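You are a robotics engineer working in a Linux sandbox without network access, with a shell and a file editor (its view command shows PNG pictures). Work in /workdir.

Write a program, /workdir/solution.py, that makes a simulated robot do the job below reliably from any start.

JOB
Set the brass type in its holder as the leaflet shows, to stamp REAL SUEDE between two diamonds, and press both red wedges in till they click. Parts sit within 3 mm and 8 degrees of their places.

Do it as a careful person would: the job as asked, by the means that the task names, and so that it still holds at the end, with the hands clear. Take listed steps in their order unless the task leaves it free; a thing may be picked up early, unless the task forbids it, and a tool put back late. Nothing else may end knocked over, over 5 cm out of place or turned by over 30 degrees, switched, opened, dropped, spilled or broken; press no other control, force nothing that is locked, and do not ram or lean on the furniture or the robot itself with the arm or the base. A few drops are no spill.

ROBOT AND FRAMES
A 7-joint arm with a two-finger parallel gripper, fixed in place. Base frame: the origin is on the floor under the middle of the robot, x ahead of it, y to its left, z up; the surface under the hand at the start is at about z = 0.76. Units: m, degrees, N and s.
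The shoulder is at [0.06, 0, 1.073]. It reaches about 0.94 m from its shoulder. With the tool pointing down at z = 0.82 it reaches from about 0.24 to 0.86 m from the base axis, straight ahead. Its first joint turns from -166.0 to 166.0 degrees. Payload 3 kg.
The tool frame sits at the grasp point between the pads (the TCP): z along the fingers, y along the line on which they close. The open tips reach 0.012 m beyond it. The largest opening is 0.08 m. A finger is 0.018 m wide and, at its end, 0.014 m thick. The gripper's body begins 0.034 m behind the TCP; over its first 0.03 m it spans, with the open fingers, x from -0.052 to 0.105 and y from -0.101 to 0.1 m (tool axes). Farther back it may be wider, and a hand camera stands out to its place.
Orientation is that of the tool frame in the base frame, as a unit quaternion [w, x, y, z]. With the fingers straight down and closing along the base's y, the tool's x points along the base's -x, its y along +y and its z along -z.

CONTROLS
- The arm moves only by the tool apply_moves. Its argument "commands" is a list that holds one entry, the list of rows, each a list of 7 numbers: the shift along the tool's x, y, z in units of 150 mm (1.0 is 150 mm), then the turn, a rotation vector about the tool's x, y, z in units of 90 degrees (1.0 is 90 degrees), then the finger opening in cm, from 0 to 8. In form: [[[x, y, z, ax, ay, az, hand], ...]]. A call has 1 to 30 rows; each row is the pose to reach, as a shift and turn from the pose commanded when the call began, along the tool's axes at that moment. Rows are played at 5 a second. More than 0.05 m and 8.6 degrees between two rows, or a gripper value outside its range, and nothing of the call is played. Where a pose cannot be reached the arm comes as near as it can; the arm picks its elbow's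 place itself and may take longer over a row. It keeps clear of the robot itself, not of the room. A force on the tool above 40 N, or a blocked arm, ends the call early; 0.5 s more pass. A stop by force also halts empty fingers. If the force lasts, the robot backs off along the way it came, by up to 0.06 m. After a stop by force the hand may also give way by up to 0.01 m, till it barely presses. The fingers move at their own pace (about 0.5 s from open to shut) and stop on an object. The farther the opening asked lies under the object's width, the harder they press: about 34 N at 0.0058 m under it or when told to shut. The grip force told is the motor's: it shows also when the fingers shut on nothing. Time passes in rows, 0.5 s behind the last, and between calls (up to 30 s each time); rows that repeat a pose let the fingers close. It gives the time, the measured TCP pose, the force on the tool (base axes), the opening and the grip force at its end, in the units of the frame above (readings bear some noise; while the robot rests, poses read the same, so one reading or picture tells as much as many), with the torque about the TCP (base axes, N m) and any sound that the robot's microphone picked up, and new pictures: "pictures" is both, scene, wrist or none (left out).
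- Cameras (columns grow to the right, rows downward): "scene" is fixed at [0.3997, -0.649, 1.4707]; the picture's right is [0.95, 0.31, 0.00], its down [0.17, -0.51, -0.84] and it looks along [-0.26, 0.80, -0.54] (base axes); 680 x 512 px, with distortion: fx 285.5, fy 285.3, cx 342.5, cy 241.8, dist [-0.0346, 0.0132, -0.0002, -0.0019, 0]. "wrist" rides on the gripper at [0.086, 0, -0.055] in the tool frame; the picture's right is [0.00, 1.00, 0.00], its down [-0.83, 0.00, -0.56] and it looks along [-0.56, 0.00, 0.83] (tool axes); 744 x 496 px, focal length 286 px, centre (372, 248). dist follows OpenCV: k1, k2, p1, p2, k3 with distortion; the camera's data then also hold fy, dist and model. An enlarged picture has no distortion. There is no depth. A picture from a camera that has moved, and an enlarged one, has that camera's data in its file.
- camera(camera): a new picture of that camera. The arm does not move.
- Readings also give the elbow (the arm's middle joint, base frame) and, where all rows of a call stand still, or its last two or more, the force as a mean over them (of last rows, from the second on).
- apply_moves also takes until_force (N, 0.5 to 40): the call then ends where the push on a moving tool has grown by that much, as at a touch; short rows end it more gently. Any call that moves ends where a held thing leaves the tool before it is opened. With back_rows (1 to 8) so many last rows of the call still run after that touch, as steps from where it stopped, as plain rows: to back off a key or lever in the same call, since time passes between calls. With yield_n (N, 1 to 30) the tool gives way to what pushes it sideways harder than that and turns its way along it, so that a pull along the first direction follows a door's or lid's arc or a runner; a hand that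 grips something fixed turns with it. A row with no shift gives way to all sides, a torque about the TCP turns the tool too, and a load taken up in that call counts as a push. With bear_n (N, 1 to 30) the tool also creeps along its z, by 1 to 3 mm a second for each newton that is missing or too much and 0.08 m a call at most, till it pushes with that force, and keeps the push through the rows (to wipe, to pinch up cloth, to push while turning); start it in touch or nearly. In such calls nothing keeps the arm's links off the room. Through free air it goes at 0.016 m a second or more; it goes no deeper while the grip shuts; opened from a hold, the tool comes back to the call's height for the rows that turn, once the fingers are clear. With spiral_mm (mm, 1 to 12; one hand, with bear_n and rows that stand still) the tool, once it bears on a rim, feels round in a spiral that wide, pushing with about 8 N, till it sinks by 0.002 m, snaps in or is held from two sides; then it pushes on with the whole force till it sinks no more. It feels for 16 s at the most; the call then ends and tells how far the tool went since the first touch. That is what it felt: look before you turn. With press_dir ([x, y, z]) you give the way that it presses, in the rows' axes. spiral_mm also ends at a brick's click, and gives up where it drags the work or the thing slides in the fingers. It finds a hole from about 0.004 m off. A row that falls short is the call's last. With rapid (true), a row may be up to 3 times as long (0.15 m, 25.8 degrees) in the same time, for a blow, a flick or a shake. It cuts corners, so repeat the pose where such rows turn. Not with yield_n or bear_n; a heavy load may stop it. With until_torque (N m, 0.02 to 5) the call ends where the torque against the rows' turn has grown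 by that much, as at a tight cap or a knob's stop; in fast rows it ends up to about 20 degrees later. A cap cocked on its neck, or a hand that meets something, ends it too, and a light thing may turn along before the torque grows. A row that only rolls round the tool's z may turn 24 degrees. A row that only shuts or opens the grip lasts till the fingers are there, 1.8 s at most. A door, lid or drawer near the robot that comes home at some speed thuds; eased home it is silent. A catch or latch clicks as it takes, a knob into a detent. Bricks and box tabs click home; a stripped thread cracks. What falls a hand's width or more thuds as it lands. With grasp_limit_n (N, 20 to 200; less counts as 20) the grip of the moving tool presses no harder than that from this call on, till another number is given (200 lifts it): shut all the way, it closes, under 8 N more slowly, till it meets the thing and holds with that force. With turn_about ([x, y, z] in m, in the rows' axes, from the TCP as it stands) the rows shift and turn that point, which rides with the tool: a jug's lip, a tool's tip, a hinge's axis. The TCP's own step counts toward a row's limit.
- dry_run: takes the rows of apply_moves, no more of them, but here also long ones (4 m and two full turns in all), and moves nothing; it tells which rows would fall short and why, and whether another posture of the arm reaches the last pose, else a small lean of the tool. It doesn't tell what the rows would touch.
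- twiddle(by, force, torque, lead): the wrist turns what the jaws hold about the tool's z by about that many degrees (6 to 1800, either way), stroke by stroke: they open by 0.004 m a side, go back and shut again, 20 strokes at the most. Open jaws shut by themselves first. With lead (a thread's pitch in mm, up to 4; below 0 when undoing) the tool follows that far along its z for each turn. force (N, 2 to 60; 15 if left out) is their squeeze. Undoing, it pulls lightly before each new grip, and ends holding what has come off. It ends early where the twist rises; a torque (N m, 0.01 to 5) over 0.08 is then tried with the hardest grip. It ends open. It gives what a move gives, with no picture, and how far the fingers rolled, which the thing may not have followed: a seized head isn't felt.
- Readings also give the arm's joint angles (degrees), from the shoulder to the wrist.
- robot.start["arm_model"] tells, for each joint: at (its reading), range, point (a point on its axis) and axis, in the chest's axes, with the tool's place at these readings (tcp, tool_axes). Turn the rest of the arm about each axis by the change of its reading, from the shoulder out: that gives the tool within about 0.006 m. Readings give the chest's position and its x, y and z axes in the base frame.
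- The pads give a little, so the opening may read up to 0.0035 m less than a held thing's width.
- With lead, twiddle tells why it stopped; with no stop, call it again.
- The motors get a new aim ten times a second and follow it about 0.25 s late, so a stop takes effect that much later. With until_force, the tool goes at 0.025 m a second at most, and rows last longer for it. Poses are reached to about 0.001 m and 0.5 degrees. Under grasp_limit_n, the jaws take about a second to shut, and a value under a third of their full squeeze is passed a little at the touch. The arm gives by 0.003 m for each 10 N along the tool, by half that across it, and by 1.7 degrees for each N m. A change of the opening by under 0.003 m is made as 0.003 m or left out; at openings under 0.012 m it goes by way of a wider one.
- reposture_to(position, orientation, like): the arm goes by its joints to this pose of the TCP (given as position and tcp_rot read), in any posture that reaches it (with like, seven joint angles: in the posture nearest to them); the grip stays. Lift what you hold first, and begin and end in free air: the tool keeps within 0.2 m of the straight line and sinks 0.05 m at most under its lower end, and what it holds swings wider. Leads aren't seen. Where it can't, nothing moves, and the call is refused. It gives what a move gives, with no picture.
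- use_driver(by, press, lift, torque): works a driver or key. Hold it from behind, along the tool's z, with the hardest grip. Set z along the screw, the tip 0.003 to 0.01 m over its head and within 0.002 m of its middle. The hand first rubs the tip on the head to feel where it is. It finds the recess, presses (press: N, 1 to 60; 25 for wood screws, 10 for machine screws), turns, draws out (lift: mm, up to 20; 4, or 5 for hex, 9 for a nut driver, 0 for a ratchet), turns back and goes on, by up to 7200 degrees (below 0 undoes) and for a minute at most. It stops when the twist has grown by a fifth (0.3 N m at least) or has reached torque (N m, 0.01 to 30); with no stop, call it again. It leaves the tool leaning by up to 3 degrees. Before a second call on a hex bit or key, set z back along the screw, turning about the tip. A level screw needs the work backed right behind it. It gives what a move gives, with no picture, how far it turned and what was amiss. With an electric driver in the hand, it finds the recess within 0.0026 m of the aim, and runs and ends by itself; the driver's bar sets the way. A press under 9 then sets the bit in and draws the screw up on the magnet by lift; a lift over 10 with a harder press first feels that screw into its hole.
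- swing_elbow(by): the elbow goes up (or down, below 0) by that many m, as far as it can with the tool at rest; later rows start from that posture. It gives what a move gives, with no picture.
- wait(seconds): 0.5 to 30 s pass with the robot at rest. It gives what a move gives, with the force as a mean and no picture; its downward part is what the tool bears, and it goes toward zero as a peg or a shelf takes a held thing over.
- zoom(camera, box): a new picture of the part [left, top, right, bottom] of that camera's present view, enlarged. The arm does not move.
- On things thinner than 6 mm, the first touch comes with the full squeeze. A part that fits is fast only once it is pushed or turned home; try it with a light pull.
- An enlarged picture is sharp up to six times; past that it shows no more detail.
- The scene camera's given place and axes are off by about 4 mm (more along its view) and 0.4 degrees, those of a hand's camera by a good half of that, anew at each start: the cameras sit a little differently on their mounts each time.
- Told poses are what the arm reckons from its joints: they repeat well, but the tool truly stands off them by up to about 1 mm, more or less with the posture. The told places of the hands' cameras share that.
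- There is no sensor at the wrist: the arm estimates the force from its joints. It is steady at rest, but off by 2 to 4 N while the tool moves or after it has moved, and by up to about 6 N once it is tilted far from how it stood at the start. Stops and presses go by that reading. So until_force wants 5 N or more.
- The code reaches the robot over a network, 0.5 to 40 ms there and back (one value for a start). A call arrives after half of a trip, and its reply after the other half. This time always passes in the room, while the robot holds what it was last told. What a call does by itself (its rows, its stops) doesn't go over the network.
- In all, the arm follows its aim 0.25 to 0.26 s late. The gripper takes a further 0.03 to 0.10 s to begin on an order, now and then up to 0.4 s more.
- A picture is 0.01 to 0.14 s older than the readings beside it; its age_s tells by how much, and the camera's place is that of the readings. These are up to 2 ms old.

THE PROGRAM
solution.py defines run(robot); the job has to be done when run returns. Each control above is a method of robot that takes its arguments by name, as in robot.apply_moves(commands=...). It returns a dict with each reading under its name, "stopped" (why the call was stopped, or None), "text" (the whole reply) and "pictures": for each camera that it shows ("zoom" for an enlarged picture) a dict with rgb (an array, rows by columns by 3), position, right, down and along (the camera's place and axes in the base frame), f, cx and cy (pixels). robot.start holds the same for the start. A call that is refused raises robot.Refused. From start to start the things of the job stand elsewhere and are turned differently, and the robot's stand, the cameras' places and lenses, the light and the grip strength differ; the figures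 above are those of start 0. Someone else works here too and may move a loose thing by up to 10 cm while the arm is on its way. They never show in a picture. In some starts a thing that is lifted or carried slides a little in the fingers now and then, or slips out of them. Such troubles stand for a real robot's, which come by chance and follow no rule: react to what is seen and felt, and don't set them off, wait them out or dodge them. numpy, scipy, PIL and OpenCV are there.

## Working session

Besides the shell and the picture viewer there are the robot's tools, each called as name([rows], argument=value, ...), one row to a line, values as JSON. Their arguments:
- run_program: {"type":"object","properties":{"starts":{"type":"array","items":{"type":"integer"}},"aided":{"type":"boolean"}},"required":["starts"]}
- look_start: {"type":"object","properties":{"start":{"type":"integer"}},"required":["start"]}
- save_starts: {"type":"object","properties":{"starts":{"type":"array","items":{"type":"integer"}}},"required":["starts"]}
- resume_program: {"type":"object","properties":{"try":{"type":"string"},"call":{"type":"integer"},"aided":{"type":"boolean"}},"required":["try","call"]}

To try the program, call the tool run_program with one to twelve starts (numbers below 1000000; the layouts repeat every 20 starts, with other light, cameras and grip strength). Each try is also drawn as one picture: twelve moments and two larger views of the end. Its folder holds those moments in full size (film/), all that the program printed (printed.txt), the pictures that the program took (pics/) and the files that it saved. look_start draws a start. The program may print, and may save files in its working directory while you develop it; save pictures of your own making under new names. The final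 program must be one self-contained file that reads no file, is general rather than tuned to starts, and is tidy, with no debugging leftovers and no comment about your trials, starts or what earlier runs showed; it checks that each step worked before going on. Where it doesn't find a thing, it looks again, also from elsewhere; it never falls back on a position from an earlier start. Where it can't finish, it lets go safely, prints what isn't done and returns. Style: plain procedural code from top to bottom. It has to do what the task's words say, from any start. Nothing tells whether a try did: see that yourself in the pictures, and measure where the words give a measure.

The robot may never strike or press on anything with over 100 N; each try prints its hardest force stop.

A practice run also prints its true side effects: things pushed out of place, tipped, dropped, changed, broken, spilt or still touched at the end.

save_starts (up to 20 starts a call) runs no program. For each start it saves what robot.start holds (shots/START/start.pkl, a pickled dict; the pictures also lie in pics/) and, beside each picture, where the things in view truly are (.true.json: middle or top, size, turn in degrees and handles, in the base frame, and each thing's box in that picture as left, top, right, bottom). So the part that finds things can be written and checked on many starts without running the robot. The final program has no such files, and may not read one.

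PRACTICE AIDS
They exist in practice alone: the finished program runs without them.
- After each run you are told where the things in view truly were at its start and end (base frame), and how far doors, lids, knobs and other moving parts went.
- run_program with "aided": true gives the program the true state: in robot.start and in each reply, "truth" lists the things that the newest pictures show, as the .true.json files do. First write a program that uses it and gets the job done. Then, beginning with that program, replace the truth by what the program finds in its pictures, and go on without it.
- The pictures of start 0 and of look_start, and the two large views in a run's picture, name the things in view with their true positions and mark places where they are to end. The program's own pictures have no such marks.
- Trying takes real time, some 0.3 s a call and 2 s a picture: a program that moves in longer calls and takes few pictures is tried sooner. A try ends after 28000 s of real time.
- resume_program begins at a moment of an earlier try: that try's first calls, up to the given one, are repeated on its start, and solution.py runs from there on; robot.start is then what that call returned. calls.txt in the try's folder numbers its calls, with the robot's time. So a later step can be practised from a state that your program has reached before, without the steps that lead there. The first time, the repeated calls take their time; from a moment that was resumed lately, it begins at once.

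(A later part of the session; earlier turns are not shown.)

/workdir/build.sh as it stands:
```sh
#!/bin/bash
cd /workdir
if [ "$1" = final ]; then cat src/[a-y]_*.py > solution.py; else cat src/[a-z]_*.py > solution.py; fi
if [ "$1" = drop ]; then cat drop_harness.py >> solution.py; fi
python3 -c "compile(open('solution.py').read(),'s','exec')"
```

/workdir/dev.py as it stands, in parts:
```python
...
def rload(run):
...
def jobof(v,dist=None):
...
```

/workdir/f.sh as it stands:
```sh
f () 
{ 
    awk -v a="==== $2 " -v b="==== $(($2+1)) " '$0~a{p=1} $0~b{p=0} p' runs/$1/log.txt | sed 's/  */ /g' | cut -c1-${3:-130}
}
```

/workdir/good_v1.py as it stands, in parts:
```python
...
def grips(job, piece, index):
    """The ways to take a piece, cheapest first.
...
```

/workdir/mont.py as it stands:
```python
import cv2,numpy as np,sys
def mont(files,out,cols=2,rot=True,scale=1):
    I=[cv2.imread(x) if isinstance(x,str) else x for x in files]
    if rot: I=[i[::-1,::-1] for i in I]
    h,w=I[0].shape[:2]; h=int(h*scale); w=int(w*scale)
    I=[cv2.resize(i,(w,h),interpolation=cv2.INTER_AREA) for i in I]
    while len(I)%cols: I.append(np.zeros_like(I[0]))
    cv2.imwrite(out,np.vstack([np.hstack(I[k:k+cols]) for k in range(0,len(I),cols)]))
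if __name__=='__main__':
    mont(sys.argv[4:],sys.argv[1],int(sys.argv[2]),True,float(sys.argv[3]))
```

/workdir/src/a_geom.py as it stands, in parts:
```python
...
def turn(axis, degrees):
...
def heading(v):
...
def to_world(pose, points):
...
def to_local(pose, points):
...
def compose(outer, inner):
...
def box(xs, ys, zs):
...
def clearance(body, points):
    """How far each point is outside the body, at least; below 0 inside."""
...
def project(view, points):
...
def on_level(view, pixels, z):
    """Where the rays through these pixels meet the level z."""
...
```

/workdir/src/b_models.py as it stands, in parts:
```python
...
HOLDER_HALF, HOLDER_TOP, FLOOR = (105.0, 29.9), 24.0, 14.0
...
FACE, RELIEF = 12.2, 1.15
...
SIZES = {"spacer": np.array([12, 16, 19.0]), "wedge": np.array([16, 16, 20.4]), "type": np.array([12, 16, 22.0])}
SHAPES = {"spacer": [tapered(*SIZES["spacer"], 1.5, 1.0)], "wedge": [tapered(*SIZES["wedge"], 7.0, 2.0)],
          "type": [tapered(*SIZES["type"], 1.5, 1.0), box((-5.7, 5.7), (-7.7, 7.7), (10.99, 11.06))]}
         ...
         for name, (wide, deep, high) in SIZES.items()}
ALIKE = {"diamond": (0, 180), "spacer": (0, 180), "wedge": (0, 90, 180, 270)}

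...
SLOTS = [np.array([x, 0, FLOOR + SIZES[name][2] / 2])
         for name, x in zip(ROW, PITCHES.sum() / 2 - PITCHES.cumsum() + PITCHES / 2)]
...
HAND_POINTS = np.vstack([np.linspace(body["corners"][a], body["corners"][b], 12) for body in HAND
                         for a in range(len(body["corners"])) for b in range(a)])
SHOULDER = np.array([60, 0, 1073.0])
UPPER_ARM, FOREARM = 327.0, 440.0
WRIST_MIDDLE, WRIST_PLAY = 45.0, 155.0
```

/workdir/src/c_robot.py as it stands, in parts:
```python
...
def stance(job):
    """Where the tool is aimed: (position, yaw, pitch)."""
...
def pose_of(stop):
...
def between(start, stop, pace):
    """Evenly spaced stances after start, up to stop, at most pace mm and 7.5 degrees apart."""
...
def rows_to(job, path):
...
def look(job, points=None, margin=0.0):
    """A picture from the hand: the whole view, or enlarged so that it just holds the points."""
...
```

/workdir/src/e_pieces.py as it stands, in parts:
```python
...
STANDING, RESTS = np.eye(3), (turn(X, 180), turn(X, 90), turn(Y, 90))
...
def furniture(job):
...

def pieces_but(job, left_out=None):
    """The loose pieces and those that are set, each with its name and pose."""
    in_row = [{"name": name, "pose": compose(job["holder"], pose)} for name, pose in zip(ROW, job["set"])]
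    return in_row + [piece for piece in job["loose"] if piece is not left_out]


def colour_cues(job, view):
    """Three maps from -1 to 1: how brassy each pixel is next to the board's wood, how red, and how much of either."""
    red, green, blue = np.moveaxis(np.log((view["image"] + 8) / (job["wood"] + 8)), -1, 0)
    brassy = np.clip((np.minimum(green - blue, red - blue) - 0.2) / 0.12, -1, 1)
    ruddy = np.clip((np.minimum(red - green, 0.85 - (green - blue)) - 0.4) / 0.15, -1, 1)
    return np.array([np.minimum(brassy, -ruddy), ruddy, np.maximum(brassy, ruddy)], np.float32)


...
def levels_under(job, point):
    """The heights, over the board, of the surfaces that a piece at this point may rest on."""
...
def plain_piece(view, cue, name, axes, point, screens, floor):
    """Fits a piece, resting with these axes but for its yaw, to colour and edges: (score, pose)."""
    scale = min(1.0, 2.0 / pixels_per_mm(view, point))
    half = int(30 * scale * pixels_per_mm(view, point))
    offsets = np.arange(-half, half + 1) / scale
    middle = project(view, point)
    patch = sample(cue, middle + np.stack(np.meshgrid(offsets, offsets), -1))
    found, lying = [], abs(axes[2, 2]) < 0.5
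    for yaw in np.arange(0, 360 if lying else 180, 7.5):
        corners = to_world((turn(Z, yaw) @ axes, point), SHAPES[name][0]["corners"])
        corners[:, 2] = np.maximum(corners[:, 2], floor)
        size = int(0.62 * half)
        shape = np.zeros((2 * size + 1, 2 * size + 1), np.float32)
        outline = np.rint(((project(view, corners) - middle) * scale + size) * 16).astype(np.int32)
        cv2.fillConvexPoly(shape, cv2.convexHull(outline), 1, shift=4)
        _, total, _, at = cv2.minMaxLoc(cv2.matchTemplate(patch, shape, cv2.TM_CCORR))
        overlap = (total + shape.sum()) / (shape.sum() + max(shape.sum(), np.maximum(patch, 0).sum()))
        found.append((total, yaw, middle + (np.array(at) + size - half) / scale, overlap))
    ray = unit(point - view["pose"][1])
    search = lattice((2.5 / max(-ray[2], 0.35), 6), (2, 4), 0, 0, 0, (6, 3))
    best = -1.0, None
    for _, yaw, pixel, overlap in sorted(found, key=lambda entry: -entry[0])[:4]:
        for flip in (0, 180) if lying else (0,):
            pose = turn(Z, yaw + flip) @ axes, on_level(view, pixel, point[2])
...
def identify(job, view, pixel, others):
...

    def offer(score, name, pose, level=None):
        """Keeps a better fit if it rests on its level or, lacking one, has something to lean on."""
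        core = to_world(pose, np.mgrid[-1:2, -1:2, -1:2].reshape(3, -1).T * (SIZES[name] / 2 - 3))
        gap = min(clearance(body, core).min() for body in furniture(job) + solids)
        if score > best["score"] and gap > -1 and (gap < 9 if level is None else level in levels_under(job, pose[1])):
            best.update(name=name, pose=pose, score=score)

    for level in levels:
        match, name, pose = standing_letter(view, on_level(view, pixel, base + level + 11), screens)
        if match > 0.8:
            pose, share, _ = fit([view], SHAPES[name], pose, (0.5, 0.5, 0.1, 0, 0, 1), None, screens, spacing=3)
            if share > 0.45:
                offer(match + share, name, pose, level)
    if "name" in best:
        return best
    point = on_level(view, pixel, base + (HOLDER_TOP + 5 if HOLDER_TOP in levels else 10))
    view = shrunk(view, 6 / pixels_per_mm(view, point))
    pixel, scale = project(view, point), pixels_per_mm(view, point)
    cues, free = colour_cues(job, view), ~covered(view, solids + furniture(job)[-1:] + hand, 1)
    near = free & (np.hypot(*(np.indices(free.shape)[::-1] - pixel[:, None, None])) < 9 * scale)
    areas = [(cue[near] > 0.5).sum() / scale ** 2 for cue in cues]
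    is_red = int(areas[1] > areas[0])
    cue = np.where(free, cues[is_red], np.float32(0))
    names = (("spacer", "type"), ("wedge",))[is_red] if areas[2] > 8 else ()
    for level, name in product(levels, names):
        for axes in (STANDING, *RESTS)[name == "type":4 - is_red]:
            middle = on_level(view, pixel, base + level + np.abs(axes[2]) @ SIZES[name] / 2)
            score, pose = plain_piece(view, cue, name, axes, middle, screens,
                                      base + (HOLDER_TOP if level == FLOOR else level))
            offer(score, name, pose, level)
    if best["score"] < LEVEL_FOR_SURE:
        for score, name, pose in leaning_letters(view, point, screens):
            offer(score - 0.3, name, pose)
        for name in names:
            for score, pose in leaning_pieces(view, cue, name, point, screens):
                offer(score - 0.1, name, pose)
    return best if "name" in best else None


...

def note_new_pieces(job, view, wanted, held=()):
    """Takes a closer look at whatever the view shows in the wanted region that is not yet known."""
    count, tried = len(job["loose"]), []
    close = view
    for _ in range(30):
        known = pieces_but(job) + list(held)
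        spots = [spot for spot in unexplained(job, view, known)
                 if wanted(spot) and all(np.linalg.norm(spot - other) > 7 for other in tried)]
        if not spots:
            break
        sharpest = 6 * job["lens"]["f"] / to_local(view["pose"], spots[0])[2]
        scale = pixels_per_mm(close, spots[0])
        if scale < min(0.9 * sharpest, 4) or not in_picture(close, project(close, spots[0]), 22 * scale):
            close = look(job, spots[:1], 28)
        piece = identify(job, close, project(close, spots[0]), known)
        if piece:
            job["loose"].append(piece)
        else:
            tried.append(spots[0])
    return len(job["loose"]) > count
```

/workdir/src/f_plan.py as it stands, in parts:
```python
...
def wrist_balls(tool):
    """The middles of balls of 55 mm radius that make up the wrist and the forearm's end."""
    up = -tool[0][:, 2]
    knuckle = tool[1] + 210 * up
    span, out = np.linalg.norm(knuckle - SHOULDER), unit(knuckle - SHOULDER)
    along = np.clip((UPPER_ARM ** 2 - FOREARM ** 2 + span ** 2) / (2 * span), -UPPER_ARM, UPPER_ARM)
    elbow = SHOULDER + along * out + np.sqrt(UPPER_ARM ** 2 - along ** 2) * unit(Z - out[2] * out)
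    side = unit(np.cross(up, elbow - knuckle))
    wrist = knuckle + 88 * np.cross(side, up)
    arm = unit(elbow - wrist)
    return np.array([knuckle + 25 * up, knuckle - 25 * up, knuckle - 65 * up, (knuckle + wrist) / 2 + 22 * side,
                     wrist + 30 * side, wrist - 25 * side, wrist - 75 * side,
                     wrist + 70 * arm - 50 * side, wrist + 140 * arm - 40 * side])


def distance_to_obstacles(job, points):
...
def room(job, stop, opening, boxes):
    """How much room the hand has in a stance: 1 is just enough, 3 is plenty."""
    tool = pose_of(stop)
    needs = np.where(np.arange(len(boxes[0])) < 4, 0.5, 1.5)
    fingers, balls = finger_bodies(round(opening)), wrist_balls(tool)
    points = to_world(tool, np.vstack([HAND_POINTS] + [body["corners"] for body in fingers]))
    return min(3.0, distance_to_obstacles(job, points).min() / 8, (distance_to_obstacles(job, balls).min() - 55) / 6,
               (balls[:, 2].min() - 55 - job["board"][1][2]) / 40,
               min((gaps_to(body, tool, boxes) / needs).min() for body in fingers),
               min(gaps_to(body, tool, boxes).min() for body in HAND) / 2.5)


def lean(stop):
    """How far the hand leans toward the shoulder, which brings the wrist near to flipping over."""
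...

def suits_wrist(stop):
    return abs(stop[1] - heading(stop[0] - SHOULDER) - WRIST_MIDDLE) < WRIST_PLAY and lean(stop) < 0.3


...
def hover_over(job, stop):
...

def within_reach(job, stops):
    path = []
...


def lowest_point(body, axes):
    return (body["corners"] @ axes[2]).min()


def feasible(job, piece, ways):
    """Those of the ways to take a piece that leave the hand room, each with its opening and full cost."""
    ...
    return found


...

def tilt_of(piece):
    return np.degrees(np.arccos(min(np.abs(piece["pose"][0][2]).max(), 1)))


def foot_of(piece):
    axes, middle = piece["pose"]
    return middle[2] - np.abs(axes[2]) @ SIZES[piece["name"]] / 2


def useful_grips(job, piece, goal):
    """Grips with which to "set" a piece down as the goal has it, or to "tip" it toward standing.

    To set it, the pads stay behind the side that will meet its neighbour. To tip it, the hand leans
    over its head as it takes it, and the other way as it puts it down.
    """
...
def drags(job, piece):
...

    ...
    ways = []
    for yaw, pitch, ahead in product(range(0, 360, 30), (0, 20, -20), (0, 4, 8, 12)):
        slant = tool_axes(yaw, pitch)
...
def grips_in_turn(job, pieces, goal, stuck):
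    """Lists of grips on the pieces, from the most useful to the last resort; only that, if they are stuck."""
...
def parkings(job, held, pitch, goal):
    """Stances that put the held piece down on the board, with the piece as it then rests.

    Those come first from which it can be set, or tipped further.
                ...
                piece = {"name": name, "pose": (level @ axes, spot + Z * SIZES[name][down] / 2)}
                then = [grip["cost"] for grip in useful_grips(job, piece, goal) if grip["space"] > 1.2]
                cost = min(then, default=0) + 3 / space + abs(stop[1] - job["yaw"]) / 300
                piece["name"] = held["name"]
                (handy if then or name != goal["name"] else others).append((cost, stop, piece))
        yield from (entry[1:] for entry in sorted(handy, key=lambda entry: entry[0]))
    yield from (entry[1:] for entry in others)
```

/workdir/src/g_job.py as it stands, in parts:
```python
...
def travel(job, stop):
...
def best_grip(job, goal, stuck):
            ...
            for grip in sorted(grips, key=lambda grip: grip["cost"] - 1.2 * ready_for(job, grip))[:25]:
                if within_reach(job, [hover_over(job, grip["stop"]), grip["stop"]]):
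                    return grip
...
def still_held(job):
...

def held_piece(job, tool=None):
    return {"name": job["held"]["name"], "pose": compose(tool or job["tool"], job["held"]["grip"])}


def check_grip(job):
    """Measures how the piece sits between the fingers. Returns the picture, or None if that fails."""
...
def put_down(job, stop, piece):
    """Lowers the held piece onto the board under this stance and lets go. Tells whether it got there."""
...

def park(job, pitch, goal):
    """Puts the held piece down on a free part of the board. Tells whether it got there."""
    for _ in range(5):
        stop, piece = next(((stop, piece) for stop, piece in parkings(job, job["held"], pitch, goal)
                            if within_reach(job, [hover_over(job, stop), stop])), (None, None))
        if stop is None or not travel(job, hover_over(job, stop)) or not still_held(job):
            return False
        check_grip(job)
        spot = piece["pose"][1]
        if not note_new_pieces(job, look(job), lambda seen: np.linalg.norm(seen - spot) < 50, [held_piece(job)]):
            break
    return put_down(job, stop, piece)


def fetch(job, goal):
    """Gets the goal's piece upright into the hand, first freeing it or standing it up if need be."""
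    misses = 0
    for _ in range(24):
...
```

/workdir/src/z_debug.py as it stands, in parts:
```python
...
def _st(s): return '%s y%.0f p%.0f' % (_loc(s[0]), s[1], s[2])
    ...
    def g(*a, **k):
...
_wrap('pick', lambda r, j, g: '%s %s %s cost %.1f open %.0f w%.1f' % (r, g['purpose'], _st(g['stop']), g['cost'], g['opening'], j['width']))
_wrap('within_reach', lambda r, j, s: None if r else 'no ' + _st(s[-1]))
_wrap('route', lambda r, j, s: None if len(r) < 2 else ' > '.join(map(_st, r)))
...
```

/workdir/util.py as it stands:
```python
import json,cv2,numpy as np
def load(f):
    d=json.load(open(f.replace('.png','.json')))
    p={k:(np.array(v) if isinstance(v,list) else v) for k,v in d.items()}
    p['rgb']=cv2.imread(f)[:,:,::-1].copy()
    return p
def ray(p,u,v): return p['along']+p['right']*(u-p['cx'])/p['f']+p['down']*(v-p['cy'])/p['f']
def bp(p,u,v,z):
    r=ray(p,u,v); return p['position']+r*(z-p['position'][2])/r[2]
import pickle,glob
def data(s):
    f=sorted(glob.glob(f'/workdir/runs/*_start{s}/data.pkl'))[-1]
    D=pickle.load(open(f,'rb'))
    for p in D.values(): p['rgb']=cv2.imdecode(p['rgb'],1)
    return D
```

View /workdir/pics/m.png

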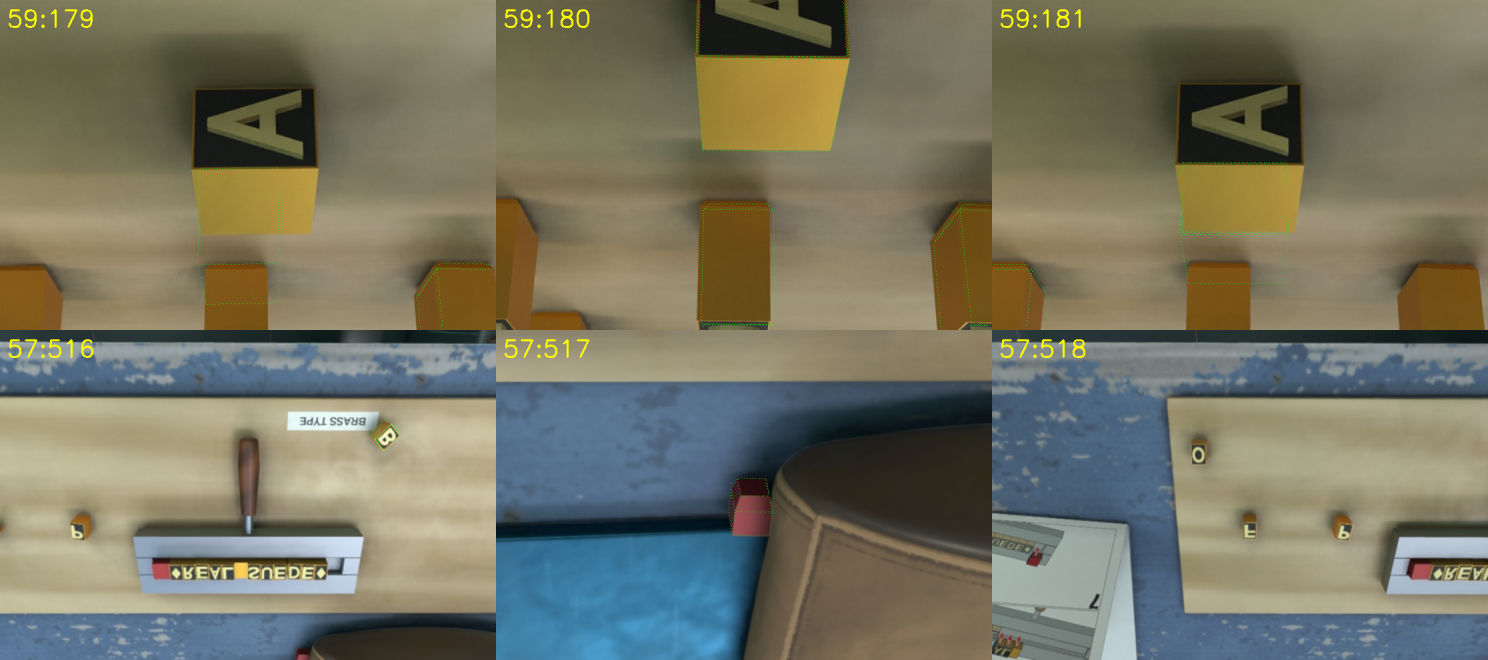

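```bash
cd /workdir && . ./f.sh; f 024_start58 8 150 | grep -v -E "within_reach|straighten_arm \[|route" | sed -n '4,24p'; echo; f 024_start58 4 150 | grep -v -E "within_reach|straighten_arm \[|route" | sed -n '1,30p'
```

```text
 827.3 FORCED spare [285. -98.]
 849.9 survey -> v283 n=9 wedge[274.9 -35.3 8.1] up[ 0.2 -1. 0. ] 1.36; type[354.8 -67.3 -2.9] up[-1. -0.2 0. ] 1.41; P[155.5 -34.4 11. ] y-0 1.84; E[
 856.9 inspect -> v283 spacer[351.1 -67.8 -3. ] up[ 1. 0.2 -0. ] 0.70 
 869.0 pick -> True move [350.1 -68. 7.2] y146 p15 cost 5.5 open 26 w15.4 
 872.7 check_grip -> v285 True 0.62 [-4.21 0.09 10.88] pitch 85.3 
 872.7 note_new_pieces -> type[ 83. -100.2 8. ] up[-0.7 0.7 0. ] 1.01 
 878.9 check_grip -> v288 True 0.45 [-8.19 -0.35 13.87] pitch 92.3 
 878.9 note_new_pieces -> type[-75.3 -98.2 8. ] up[-0.7 0.7 0. ] 0.88 
 884.1 check_grip -> v291 True 0.58 [-5.47 0.11 11.84] pitch 87.1 
 884.1 note_new_pieces -> type[-162.9 -56.6 8. ] up[-0.7 0.7 0. ] 1.01 
 888.5 check_grip -> v294 True 0.62 [-7. 0.27 9.16] pitch 58.7 
 888.5 note_new_pieces -> type[-162.1 -9.9 8. ] up[ 0.7 -0.7 -0. ] 1.03 (3s)
 893.8 check_grip -> v297 True 0.66 [-13.1 0.01 12.89] pitch 58.7 
 893.8 note_new_pieces -> type[-224.5 -9.7 26.6] up[-0.7 0.7 -0. ] 1.06 (3s)
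 900.6 let_go [-216.4 -2.5 26.4] y180 p15 F[-0.5, 0.9, -1.8][72, 52, -7, 83, -12, 40, -103] sw 29 p15
 903.9 park -> True spacer[-219.2 -5. 9.7] y45 0.00 (16s)
 907.9 inspect -> v300 None 
 919.6 survey -> v313 n=9 type[-212.3 1.6 6.1] up[-0.7 -0.7 0. ] 1.55; B[-154.4 -101.4 11. ] y-0 1.84; E[-291.7 -28.7 11. ] y32 1.85; wedge[275.1 -35.
 927.8 inspect -> v313 type[-212.1 1.8 6.1] up[-0.7 -0.7 0. ] 1.19 (3s)
 939.5 pick -> True tip [-217.1 -3.2 17.3] y-0 p-33 cost 4.7 open 26 w15.4 
 947.5 check_grip -> v315 True 0.97 [ 0.98 -0.01 12.33] pitch 56.8 

 343.1 set_piece ==== 4 A
 346.2 note_new_pieces -> E[-288.6 -30.5 33.5] up[-0.2 0.1 1. ] 1.37 
 346.2 inspect -> v123 spacer[-284.8 -33.9 12.4] up[ 0. -0.1 1. ] 0.82 (5s)
 354.9 note_reading -> stopped in row 4: TOUCH | None | F[-0.2, 0.9, 0.8] w22.3 [-285.1 -37.9 35.3] 
 356.3 pick -> False move [-284.9 -38.9 23.5] y224 p0 cost 4.0 open 22 w22.3 
 357.0 inspect -> v126 type[-270. -35.7 5.9] up[1. 0. 0.] 1.38 
 363.9 note_new_pieces -> type[-328. -29.5 -3. ] up[ 0. -1. 0.] 1.08 (3s)
 363.9 inspect -> v127 A[-270.3 -35.7 6.4] up[ 1. -0. -0.] 1.35 (6s)
 378.7 pick -> True tip [-263.4 -35.7 17.5] y135 p-33 cost 4.7 open 26 w15.4 
 383.3 check_grip -> v130 True 0.86 [ 1.76 0.08 12.66] pitch 58.1 
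 387.5 let_go [-105.1 -78.7 19. ] y90 p46 F[-2.7, 0.2, 3.9][66, 70, -6, 50, -14, 102, -26] sw 47 p46
 390.7 park -> True A[-99.1 -85.2 10.7] y-45 0.00 
 393.0 inspect -> v132 A[-98.8 -84.3 11.1] y-45 1.85 
 401.0 pick -> True set [-101.7 -81.5 23.9] y90 p-0 cost 1.1 open 26 w15.4 
 401.0 FORCED corner [ 18. -46.]
 422.6 survey -> v149 n=13 wedge[275.3 -36. 8.1] up[ 0.2 -1. 0. ] 1.36; spacer[ 181.6 -134.9 9.6] y66 1.33; P[155.7 -35. 11. ] y-0 1.84; E[198.7 30.9 
 428.8 inspect -> v149 A[ 16.9 -46.6 11.2] y-45 1.89 
 437.6 note_reading -> stopped in row 16: TOUCH | None | F[0.2, 0.3, 0.3] w0.0 [ 12.4 -47.8 37.6] 
 441.6 drag -> [ 12.6 -47.8 35.6] y-30 p20 pull [ 26.25 -18.3 -0. ] 
 456.9 survey -> v166 n=13 wedge[275. -35.6 8.1] up[ 0.2 -1. 0. ] 1.36; spacer[ 181.7 -134.8 9.6] y66 1.30; P[155.7 -34.8 11. ] y-0 1.84; E[198.7 31.1
 462.7 inspect -> v166 type[ 28.5 -58. 6.1] up[ 0.7 -0.7 -0. ] 1.56 
 473.1 note_reading -> stopped in row 17: TOUCH | None | F[-0.8, 0.7, 1.3] w0.0 [ 29. -58.1 24.1] 
 477.3 drag -> [ 28.5 -58. 23.1] y30 p0 pull [ 26.25 -18.3 -0. ] 
 490.7 survey -> v183 n=13 wedge[275.1 -35.9 8.1] up[ 0.2 -1. 0. ] 1.36; spacer[ 181.9 -134.8 9.6] y66 1.35; P[155.9 -34.9 11. ] y-0 1.85; E[198.9 30.
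 495.6 inspect -> v183 type[ 44. -67.7 5.8] up[ 0.7 -0.7 -0. ] 1.40 
 506.8 pick -> True move [ 44. -67.7 14. ] y92 p0 cost 1.2 open 26 w15.4 
 512.2 check_grip -> v185 True 0.87 [ 0.44 -0.01 8.67] pitch 89.9 
 516.5 let_go [ 60.5 -85.4 14.5] y-45 p-0 F[-0.8, 1.6, -0.4][62, 40, -20, 110, 23, 34, 72] sw 64 p0
 519.9 park -> True type[ 60.9 -85.2 5.7] up[-1. 0. 0.] 0.00 
 521.6 inspect -> v187 type[ 60.3 -85.2 5.6] up[-1. 0. 0.] 1.24 
```

```bash
cd /workdir && python3 - <<'EOF'
p='src/e_pieces.py'; s=open(p).read()
s=s.replace('''        corners = to_world((turn(Z, yaw) @ axes, point), SHAPES[name][0]["corners"])
        corners[:, 2] = np.maximum(corners[:, 2], floor)
        size = int(0.62 * half)
        shape = np.zeros((2 * size + 1, 2 * size + 1), np.float32)
        outline = np.rint(((project(view, corners) - middle) * scale + size) * 16).astype(np.int32)
        cv2.fillConvexPoly(shape, cv2.convexHull(outline), 1, shift=4)
''','''        pose, size = (turn(Z, yaw) @ axes, point), int(0.62 * half)
        shape = np.zeros((2 * size + 1, 2 * size + 1), np.float32)
        face_shows = to_local(pose, view["pose"][1])[2] > FACE
        for body, value in zip(SHAPES[name], (1, 0)[:1 + face_shows]):
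            corners = np.maximum(to_world(pose, body["corners"]), [-np.inf, -np.inf, floor])
            outline = np.rint(((project(view, corners) - middle) * scale + size) * 16).astype(np.int32)
            cv2.fillConvexPoly(shape, cv2.convexHull(outline), value, shift=4)
''')
s=s.replace('''        """Keeps a better fit if it rests on its level or, lacking one, has something to lean on."""
        core = to_world(pose, np.mgrid[-1:2, -1:2, -1:2].reshape(3, -1).T * (SIZES[name] / 2 - 3))
        gap = min(clearance(body, core).min() for body in furniture(job) + solids)
        if score > best["score"] and gap > -1 and (gap < 9 if level is None else level in levels_under(job, pose[1])):
            best.update(name=name, pose=pose, score=score)
''','''        """Keeps a better fit if the piece can be there: resting on a surface, or leaning on something."""
        piece = {"name": name, "pose": pose, "score": score}
        core = to_world(pose, np.mgrid[-1:2, -1:2, -1:2].reshape(3, -1).T * (SIZES[name] / 2 - 3))
        gap = min(clearance(body, core).min() for body in furniture(job) + solids)
        rests = tilt_of(piece) < 6 and any(abs(foot_of(piece) - base - z) < 3.5 for z in levels_under(job, pose[1]))
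        if score > best["score"] and gap > -1 and (rests or may_lean and gap < 9):
            best.update(piece)
''')
s=s.replace("def offer(score, name, pose, level=None):","def offer(score, name, pose, may_lean=False):")
s=s.replace("offer(match + share, name, pose, level)","offer(match + share, name, pose)")
s=s.replace('''            score, pose = plain_piece(view, cue, name, axes, middle, screens,
                                      base + (HOLDER_TOP if level == FLOOR else level))
            offer(score, name, pose, level)
''','''            score, pose = plain_piece(view, cue, name, axes, middle, screens,
                                      base + (HOLDER_TOP if level == FLOOR else level))
            offer(score, name, pose)
''')
s=s.replace("offer(score - 0.3, name, pose)","offer(score - 0.3, name, pose, may_lean=True)").replace("offer(score - 0.1, name, pose)","offer(score - 0.1, name, pose, may_lean=True)")
s=s.replace('''def pieces_but(job''','''def foot_of(piece):
    axes, middle = piece["pose"]
    return middle[2] - np.abs(axes[2]) @ SIZES[piece["name"]] / 2


def tilt_of(piece):
    return np.degrees(np.arccos(min(np.abs(piece["pose"][0][2]).max(), 1)))


def pieces_but(job''')
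s=s.replace('''def note_new_pieces(job, view, wanted, held=()):''','''def note_new_pieces(job, view, wanted):''')
s=s.replace("known = pieces_but(job) + list(held)","known = pieces_but(job) + ([dict(held_piece(job), name=\"any\")] if job[\"held\"] else [])")
s=s.replace('''def colour_cues(''','''def held_piece(job, tool=None):
    return {"name": job["held"]["name"], "pose": compose(tool or job["tool"], job["held"]["grip"])}


def colour_cues(''')
open(p,'w').write(s)

p='src/b_models.py'; s=open(p).read()
s=s.replace('''ALIKE = {''','''BOXES["any"] = box((-11, 11), (-12, 12), (-17, 17))
ALIKE = {''')
open(p,'w').write(s)

p='src/f_plan.py'; s=open(p).read()
s=s.replace('''def tilt_of(piece):
    return np.degrees(np.arccos(min(np.abs(piece["pose"][0][2]).max(), 1)))


def foot_of(piece):
    axes, middle = piece["pose"]
    return middle[2] - np.abs(axes[2]) @ SIZES[piece["name"]] / 2


''','')
s=s.replace('''def suits_wrist(stop):
    return abs(stop[1] - heading(stop[0] - SHOULDER) - WRIST_MIDDLE) < WRIST_PLAY and lean(stop) < 0.3
''','''def suits_arm(stop):
    """Whether a stance is within the arm's length and the wrist's play, and far enough from a flip."""
    x, y, z = to_local(pose_of(stop), SHOULDER)
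    stretch = np.hypot(np.hypot(x, y) - WRIST_OFFSET, z + KNUCKLE)
    twist = abs(stop[1] - heading(stop[0] - SHOULDER) - WRIST_MIDDLE)
    return stretch < ARM_LENGTH and twist < WRIST_PLAY and lean(stop) < 0.3
''').replace("suits_wrist","suits_arm").replace("tool[1] + 210 * up","tool[1] + KNUCKLE * up").replace("knuckle + 88 * np.cross","knuckle + WRIST_OFFSET * np.cross")
a=s.index("def within_reach"); b=s.index("def lowest_point")
s=s[:a]+'''def within_reach(job, stop):
    """Asks the arm whether it can turn level to over this stance, and go down to it."""
    here, hover = stance(job), hover_over(job, stop)
    stops = [here, hover, stop] if abs(hover[1] - here[1]) < 20 else [here, (*here[:2], 0), (*hover[:2], 0), stop]
    path = [step for a, b in zip(stops, stops[1:]) for step in between(a, b, 60)[::-5][::-1]]
    return "row" not in job["robot"].dry_run(commands=[rows_to(job, path)])["text"].partition("fall short")[2]


'''+s[b:]
s=s.replace("product(range(0, 360, 30), (0, 20, -20), (0, 4, 8, 12))","product(range(0, 360, 30), (0, 20, -20, 40, -33), (0, 4, 8, 12))")
s=s.replace('''    """Stances that put the held piece down on the board, with the piece as it then rests.
''','''    """Stances that put the held piece down on the board, with the piece as it then rests and its next grips.
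''')
s=s.replace('''                then = [grip["cost"] for grip in useful_grips(job, piece, goal) if grip["space"] > 1.2]
                cost = min(then, default=0) + 3 / space + abs(stop[1] - job["yaw"]) / 300
                piece["name"] = held["name"]
                (handy if then or name != goal["name"] else others).append((cost, stop, piece))
''','''                then = sorted((grip for grip in useful_grips(job, piece, goal) if grip["space"] > 1.2), key=cost_of)
                cost = sum(map(cost_of, then[:1])) + 3 / space + abs(stop[1] - job["yaw"]) / 300
                piece["name"] = held["name"]
                (handy if then or name != goal["name"] else others).append((cost, stop, piece, then[:2]))
''')
s=s.replace('''def feasible(job''','''def cost_of(grip):
    return grip["cost"]


def feasible(job''')
open(p,'w').write(s)

p='src/b_models.py'; s=open(p).read()
s=s.replace("UPPER_ARM, FOREARM = 327.0, 440.0","UPPER_ARM, FOREARM, ARM_LENGTH = 327.0, 440.0, 712.0\nKNUCKLE, WRIST_OFFSET = 210.0, 88.0")
open(p,'w').write(s)

p='src/g_job.py'; s=open(p).read()
s=s.replace('''def held_piece(job, tool=None):
    return {"name": job["held"]["name"], "pose": compose(tool or job["tool"], job["held"]["grip"])}


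''','')
s=s.replace('''within_reach(job, [hover_over(job, grip["stop"]), grip["stop"]])''','''within_reach(job, grip["stop"])''')
a=s.index("def park(job"); b=s.index("def fetch(job")
s=s[:a]+'''def park(job, pitch, goal):
    """Puts the held piece down on a free part of the board. Tells whether it got there."""
    for _ in range(5):
        for stop, piece, then in parkings(job, job["held"], pitch, goal):
            if within_reach(job, stop) and (not then or any(within_reach(job, grip["stop"]) for grip in then)):
                break
        else:
            return False
        if not travel(job, hover_over(job, stop)) or not still_held(job):
            return False
        check_grip(job)
        if not note_new_pieces(job, look(job), lambda seen: np.linalg.norm(seen - piece["pose"][1]) < 50):
            return put_down(job, stop, piece)
    return False


'''+s[b:]
open(p,'w').write(s)
p='src/z_debug.py'; s=open(p).read()
s=s.replace("'no ' + _st(s[-1])","'no ' + _st(s)")
open(p,'w').write(s)
EOF
./build.sh dev; python3 t26.py 023_start55:131,258,333,368,451,457,466 023_start56:210,306,338,350 018_start50:194 024_start59:169,175,179,180,181 024_start58:283,313,355; python3 - <<'EOF'
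from dev import *
V,d=rload('024_start57'); v=V[557]; j=jobof(v,d); j['loose']=[dict(p) for p in pickle.load(open('runs/024_start57/views.pkl','rb'))[0][530]['state']['loose']] or j['loose']
EOF
```

```text
55:131 5.1s E [-45.5  -3.   28.7] up[-0.13 -0.7   0.7 ] 1.47
55:258 6.7s E [-45.8  -3.3  28.4] up[-0.13 -0.69  0.71] 1.54
55:333 6.7s L [-26.6  -2.7  26.3] up[-0.  -0.8  0.6] 1.53
55:368 3.7s spacer [258.6 -38.8   8.1] up[ 1.   -0.04 -0.  ] 1.10
55:451 5.0s type [-50.3   1.6  28.3] up[-0.32  0.75  0.58] 1.30
55:457 7.6s type [-51.6   1.5  28.5] up[-0.26  0.82  0.52] 1.01
55:466 1.6s None
56:210 6.8s type [-23.4   1.7  27. ] up[-0.02  0.74  0.67] 1.35
56:306 4.2s type [-44.  -59.3   9.3] up[-0.77 -0.64  0.03] 1.06
56:338 8.6s type [-25.9   2.1  27.9] up[0.05 0.73 0.68] 1.23
56:350 1.7s type [ 57.6 -75.2   6.1] up[ 0.2   0.98 -0.  ] 1.29
50:194 6.2s type [ 16.6 -48.6  11. ] up[-0.51 -0.86 -0.  ] 1.34
59:169 1.6s type [-58.7 -85.6   5.9] up[-0.71 -0.7   0.  ] 1.30
59:175 1.5s type [222.9 -22.7   5.9] up[ 0.98  0.2  -0.  ] 1.39
59:179 3.1s type [202.2  23.2   5.9] up[-0.  1. -0.] 1.30
59:180 4.7s type [202.3  23.3   5.8] up[-0.  1. -0.] 1.16
59:181 1.6s type [202.1  23.3   5.9] up[-0.  1. -0.] 1.33
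58:283 2.5s spacer [351.1 -67.8  -3. ] up[ 0.98  0.19 -0.  ] 0.70
58:313 2.1s type [-212.1    1.8    6.1] up[-0.71 -0.7   0.  ] 1.31
58:355 1.5s type [-63.7 -89.2   7.9] up[-0.71 -0.71  0.  ] 1.24
```

```bash
cd /workdir && python3 - <<'EOF'
p='src/e_pieces.py'; s=open(p).read()
a=s.index("        piece = {\"name\": name, \"pose\": pose, \"score\": score}"); b=s.index("    for level in levels:\n        match")
s=s[:a]+'''        piece = {"name": name, "pose": pose, "score": score}
        core = to_world(pose, np.mgrid[-1:2, -1:2, -1:2].reshape(3, -1).T * (SIZES[name] / 2 - 3))
        gap = min(clearance(body, core).min() for body in furniture(job) + solids)
        above = min((foot_of(piece) - base - level for level in levels_under(job, pose[1])), key=abs, default=99)
        rests = tilt_of(piece) < 6 and abs(above) < 3.5
        if rests:
            piece["pose"] = pose[0], on_level(view, project(view, pose[1]), pose[1][2] - above)
        if score > best["score"] and gap > -1 and (rests or may_lean and gap < 9):
            best.update(piece)

'''+s[b:]
open(p,'w').write(s)
EOF
python3 t26.py 024_start58:283,126 023_start56:306; cat > t30.py <<'EOF'
from dev import *
V,d=rload('024_start57'); v=V[531]; VV=pickle.load(open('runs/024_start57/views.pkl','rb'))[0]
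j=jobof(V[557],d); j['yaw']=45.; j['pitch']=0
w=[p for vv in VV[522:] for p in vv['state']['loose'] if p['name']=='wedge'][-1]; j['loose']=[w]
print(to_local(j['holder'],w['pose'][1]), distance_to_obstacles(j,w['pose'][1]+np.array([[0,0,0],[0,0,20],[0,0,50],[0,0,80]])))
goal={'name':'wedge','pose':compose(j['holder'],(STANDING,SLOTS[13]))}
for G in grips_in_turn(j,[w],goal,False):
    print(len(G),[(g['purpose'],to_local(j['holder'],g['stop'][0]).round().tolist(),round(g['stop'][1]),round(g['stop'][2]),round(g['space'],1)) for g in sorted(G,key=cost_of)[:4]])
xs=np.arange(-120,1,8.); 
for y in range(160,95,-8): print(y,distance_to_obstacles(j,to_world(j['holder'],[(x,y,10) for x in xs])).round().astype(int))
EOF
python3 t30.py
```

```text
58:283 5.4s spacer [351.1 -67.8  -3. ] up[ 0.98  0.19 -0.  ] 0.70
58:126 4.6s type [-270.   -35.6    6.1] up[1.   0.01 0.  ] 1.38
56:306 2.5s type [-44.4 -58.4   6.4] up[-0.77 -0.64  0.03] 1.06
[-64.69 134.52  -0.99] [ 2.6   2.6  16.38 38.98]
0 []
0 []
0 []
0 []
160 [ 0  0  0  0  0  0  0  0  8 16 24 32 40 48 55 63]
152 [ 0  0  0  0  0  0  0  0  8 16 24 32 40 48 56 64]
144 [ 0  0  0  0  0  0  0  0  8 16 24 32 40 48 56 64]
136 [ 0  0  0  0  0  0  0  2  9 17 25 32 40 48 56 64]
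128 [ 0  0  0  0  0  0  0  4 12 19 26 34 41 49 57 65]
120 [ 0  0  0  0  0  0  0  5 13 21 28 36 44 51 59 67]
112 [ 1  0  0  0  0  0  2  9 15 23 30 38 45 53 61 69]
104 [ 7  4  1  0  0  2  7 13 19 26 33 40 48 55 63 71]
96 [14 10  9  5  5  7 13 18 24 30 37 44 51 58 66 73]
```

View /workdir/pics/m.png

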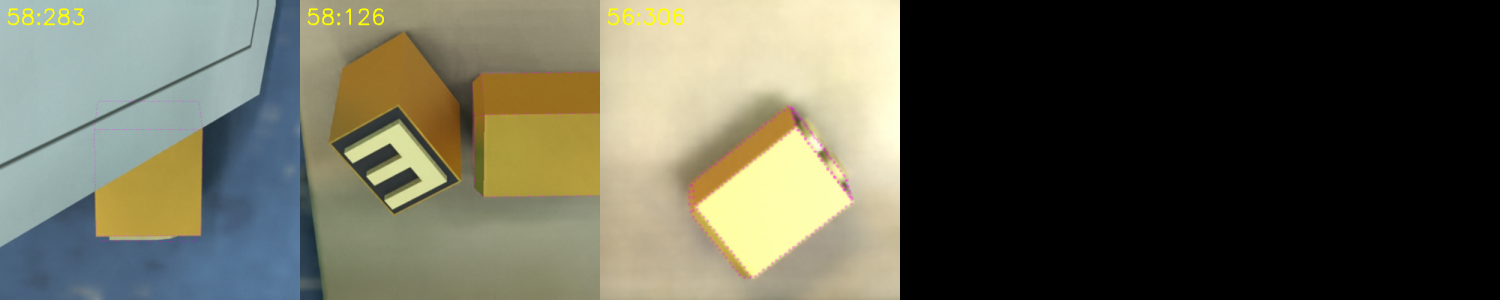

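```bash
cd /workdir && python3 - <<'EOF'
p='src/f_plan.py'; s=open(p).read()
s=s.replace('''    points = to_world(tool, np.vstack([HAND_POINTS] + [body["corners"] for body in fingers]))
    return min(3.0, distance_to_obstacles(job, points).min() / 8, (distance_to_obstacles(job, balls).min() - 55) / 6,
''','''    tips = to_world(tool, np.vstack([body["corners"] for body in fingers]))
    return min(3.0, distance_to_obstacles(job, to_world(tool, HAND_POINTS)).min() / 8,
               (distance_to_obstacles(job, tips).min() + 2.5) / 8, (distance_to_obstacles(job, balls).min() - 55) / 6,
''')
open(p,'w').write(s)
EOF
python3 t30.py | sed -n 2,5p; ./build.sh drop
```

```text
0 []
0 []
0 []
0 []
```

run_program(starts=[78,79,60])

```text
start 78: the program ran to its end; ended at 1039 s after 926 calls; force stops 0; side effects: none; picture: runs/025_start78/film.png
truly, at the start (base frame, m): diamond type middle [0.404, 0.666, 0.781], turned 104.0 degrees; letter r type middle [0.607, 0.299, 0.781], turned -45.0 degrees; letter e type middle [0.327, 0.579, 0.781], turned -45.0 degrees; letter a type middle [0.313, 0.687, 0.781], turned -45.0 degrees; letter l type middle [0.451, 0.642, 0.781], turned -45.0 degrees; blank spacer middle [0.571, 0.287, 0.778], turned -159.0 degrees; letter s type middle [0.654, 0.346, 0.781], turned -45.0 degrees; letter u type middle [0.374, 0.626, 0.781], turned -45.0 degrees; letter e type middle [0.344, 0.656, 0.781], turned -45.0 degrees; letter d type middle [0.577, 0.33, 0.781], turned -45.0 degrees; letter e type middle [0.701, 0.392, 0.781], turned -45.0 degrees; diamond type middle [0.67, 0.423, 0.781], turned -45.0 degrees; red locking wedge middle [0.404, 0.595, 0.779], turned -45.0 degrees; red locking wedge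 middle [0.708, 0.291, 0.777], turned 53.0 degrees; letter o type middle [0.668, 0.238, 0.781], turned -45.0 degrees
truly, at the end (base frame, m): diamond type middle [0.587, 0.463, 0.795], turned -45.0 degrees; letter r type middle [0.578, 0.472, 0.795], turned -45.0 degrees; letter e type middle [0.409, 0.481, 0.781], turned 180.0 degrees; letter a type middle [0.561, 0.489, 0.795], turned -45.0 degrees; letter l type middle [0.552, 0.497, 0.795], turned -45.0 degrees; blank spacer middle [0.545, 0.637, 0.771], turned 146.0 degrees; letter s type middle [0.654, 0.346, 0.781], turned -45.0 degrees; letter u type middle [0.374, 0.626, 0.781], turned -45.0 degrees; letter e type middle [0.344, 0.656, 0.781], turned -45.0 degrees; letter d type middle [0.577, 0.33, 0.781], turned -45.0 degrees; letter e type middle [0.569, 0.48, 0.795], turned -45.0 degrees; diamond type middle [0.631, 0.41, 0.775], turned 3.0 degrees; red locking wedge middle [0.596, 0.453, 0.793], turned -135.0 degrees; red locking wedge middle [0.708, 0.291, 0.777], turned 53.0 degrees; letter o type middle [0.668, 0.238, 0.781], turned -45.0 degrees; letter f type middle [0.685, 0.315, 0.781], turned -45.0 degrees
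Not done: no spacer was found that the hand can take. Still to set: spacer, S, U, E, D, E, diamond, wedge.

start 79: the program ran to its end; ended at 1309 s after 1153 calls; force stops 0; side effects: none; picture: runs/025_start79/film.png
truly, at the start (base frame, m): diamond type middle [0.314, 0.637, 0.781], turned -45.0 degrees; letter r type middle [0.501, 0.264, 0.781], turned -45.0 degrees; letter e type middle [0.221, 0.544, 0.781], turned -45.0 degrees; letter a type middle [0.207, 0.64, 0.781], turned -23.0 degrees; letter l type middle [0.345, 0.622, 0.781], turned -8.0 degrees; blank spacer middle [0.583, 0.415, 0.778], turned -161.0 degrees; letter s type middle [0.548, 0.311, 0.781], turned -45.0 degrees; letter u type middle [0.268, 0.591, 0.781], turned -45.0 degrees; letter e type middle [0.237, 0.621, 0.781], turned -45.0 degrees; letter d type middle [0.471, 0.294, 0.781], turned -45.0 degrees; letter e type middle [0.595, 0.357, 0.781], turned -45.0 degrees; diamond type middle [0.564, 0.388, 0.781], turned -45.0 degrees; red locking wedge middle [0.298, 0.56, 0.779], turned -45.0 degrees; red locking wedge middle [0.609, 0.25, 0.779], turned -45.0 degrees; letter b type middle [0.252, 0.513, 0.781], turned -45.0 degrees
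truly, at the end (base frame, m): letter e type middle [0.31, 0.439, 0.781], turned 90.0 degrees; letter u type middle [0.268, 0.591, 0.781], turned -45.0 degrees; letter e type middle [0.237, 0.621, 0.781], turned -45.0 degrees; letter d type middle [0.471, 0.294, 0.781], turned -45.0 degrees; diamond type middle [0.264, 0.591, 0.804], turned -45.0 degrees; red locking wedge middle [0.49, 0.418, 0.793], turned -135.0 degrees; red locking wedge middle [0.609, 0.25, 0.779], turned -45.0 degrees; letter b type middle [0.252, 0.514, 0.781], turned -45.0 degrees; type holder middle [0.404, 0.446, 0.781], turned -45.0 degrees; type board middle [0.408, 0.451, 0.764], turned -45.0 degrees; suede shoulder bag middle [0.453, 0.896, 0.788]; letter p type middle [0.518, 0.341, 0.781], turned -45.0 degrees; blue pounding board middle [0.558, 0.891, 0.765], turned -42.0 degrees; letter f type middle [0.578, 0.28, 0.781], turned -45.0 degrees
Not done: no U was found that the hand can take. Still to set: U, E, D, E, diamond, wedge.

start 60: the program crashed; ended at 1439 s after 1230 calls; force stops 0; side effects: ty wedge1 is still touched; picture: runs/025_start60/film.png
truly, at the start (base frame, m): diamond type middle [0.334, 0.529, 0.781], turned -103.0 degrees; letter r type middle [0.537, 0.158, 0.781], turned -45.0 degrees; letter e type middle [0.257, 0.438, 0.781], turned -45.0 degrees; letter a type middle [0.243, 0.545, 0.781], turned -45.0 degrees; letter l type middle [0.374, 0.489, 0.781], turned 54.0 degrees; blank spacer middle [0.569, 0.135, 0.778], turned -67.0 degrees; letter s type middle [0.583, 0.204, 0.781], turned -45.0 degrees; letter u type middle [0.303, 0.484, 0.781], turned -45.0 degrees; letter e type middle [0.273, 0.515, 0.781],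 turned -45.0 degrees; letter d type middle [0.506, 0.188, 0.781], turned -45.0 degrees; letter e type middle [0.63, 0.251, 0.781], turned -45.0 degrees; diamond type middle [0.6, 0.281, 0.781], turned -45.0 degrees; red locking wedge middle [0.334, 0.454, 0.779], turned -45.0 degrees; red locking wedge middle [0.649, 0.165, 0.777], turned 86.0 degrees; letter b type middle [0.287, 0.407, 0.781], turned -45.0 degrees; type holder middle [0.439, 0.34, 0.781], turned -45.0 degrees
truly, at the end (base frame, m): diamond type middle [0.516, 0.322, 0.795], turned 135.0 degrees; letter r type middle [0.507, 0.33, 0.795], turned -45.0 degrees; letter e type middle [0.429, 0.408, 0.795], turned -45.0 degrees; letter a type middle [0.489, 0.348, 0.795], turned -45.0 degrees; letter l type middle [0.481, 0.356, 0.795], turned -45.0 degrees; blank spacer middle [0.472, 0.365, 0.792], turned -45.0 degrees; letter s type middle [0.463, 0.373, 0.795], turned -45.0 degrees; letter u type middle [0.455, 0.382, 0.795], turned -45.0 degrees; letter e type middle [0.498, 0.339, 0.795], turned -45.0 degrees; letter d type middle [0.437, 0.399, 0.795], turned -45.0 degrees; letter e type middle [0.447, 0.391, 0.795], turned -45.0 degrees; diamond type middle [0.42, 0.417, 0.795], turned -45.0 degrees; red locking wedge middle [0.525, 0.312, 0.793], turned -135.0 degrees; red locking wedge middle [0.593, 0.28, 0.825], turned 45.0 degrees; letter p type middle [0.553, 0.235, 0.781], turned -45.0 degrees; letter f type middle [0.614, 0.174, 0.781], turned -45.0 degrees
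Traceback (most recent call last):
  File "solution.py", line 1806, in run
    try: _run(robot)
         ~~~~^^^^^^^
  File "solution.py", line 1725, in run
    set_piece(job, len(ROW) - 1)
    ~~~~~~~~~^^^^^^^^^^^^^^^^^^^
  File "solution.py", line 1759, in g
    try: r = f(*a, **k)
             ~^^^^^^^^^
  File "solution.py", line 1659, in set_piece
    if insert(job, index):
       ~~~~~~^^^^^^^^^^^^
  File "solution.py", line 1819, in insert
    elif kind == 'channel': p = [u(-80, SLOTS[index][0]), u(-2, 2)]; yaw = stance_of(compose(compose(job['holder'], (STANDING, SLOTS[index])), inverse(job['held']['grip'])))[1] + u(-6, 6)
                                 ~^^^^^^^^^^^^^^^^^^^^^^
  File "numpy/random/_generator.pyx", line 1098, in numpy.random._generator.Generator.uniform
  File "numpy/random/_common.pyx", line 635, in numpy.random._common.cont
  File "numpy/random/_common.pyx", line 433, in numpy.random._common.check_constraint
ValueError: high - low < 0
```

```bash
cd /workdir; python3 odd2.py 025 | cut -c1-170
```

```text
## 025_start60 1438.7  end 13
   0 wedge:.s
   1 diamond:.s <corner> S.s
   2 R:.s <channel> S~.s
   3 E:.s <wall> S.s
   4 A:.s <holder> S.s
   5 L:.s <spare> S.tr.t.t..s
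   6 spacer:.s <channel> S.mS.m.tr.s
   7 S:.s <piece> S.m.tR.s
   8 U:.s <corner> S.m.t..s
   9 E:.s <channel> S.m.s
   10 D:.s <wall> S.m~.s
   11 E:.t.s <holder> S.tr~.s
   12 diamond:.D~S.DS.m.t.s <spare> S.mr.tR~..s
   13 wedge:.m.t.s
## 025_start78 1039.4  end 6
   0 wedge:.s
   1 diamond:.s <spare> S.m.s
   2 R:.s <channel> S.s
   3 E:.s <piece> S.s
   4 A:.s <corner> S.m.t..mrr.t..s
   5 L:.m.s <channel> S.s
   6 spacer:.s <wall> Srr0Srr0Srr0Srr0Srr0Srr0Srr0Srr0Srr0Srr0Srr0Srr0Srr0Srr0Srr0Srr0S
## 025_start79 1308.7  end 8
   0 wedge:.s
   1 diamond:.m.s <piece> S0S0S0S0S0S0S.m.s
   2 R:.s <corner> S.s
   3 E:.s <channel> S.m.s
   4 A:.s <wall> S.t....m.t~.s
   5 L:.m.s <holder> S...m..t..s
   6 spacer:.s <spare> S.m.trn..m~.t~.s
   7 S:.s <channel> S.m.tr..s
   8 U:.0S..S.S.0S0S..S...
```

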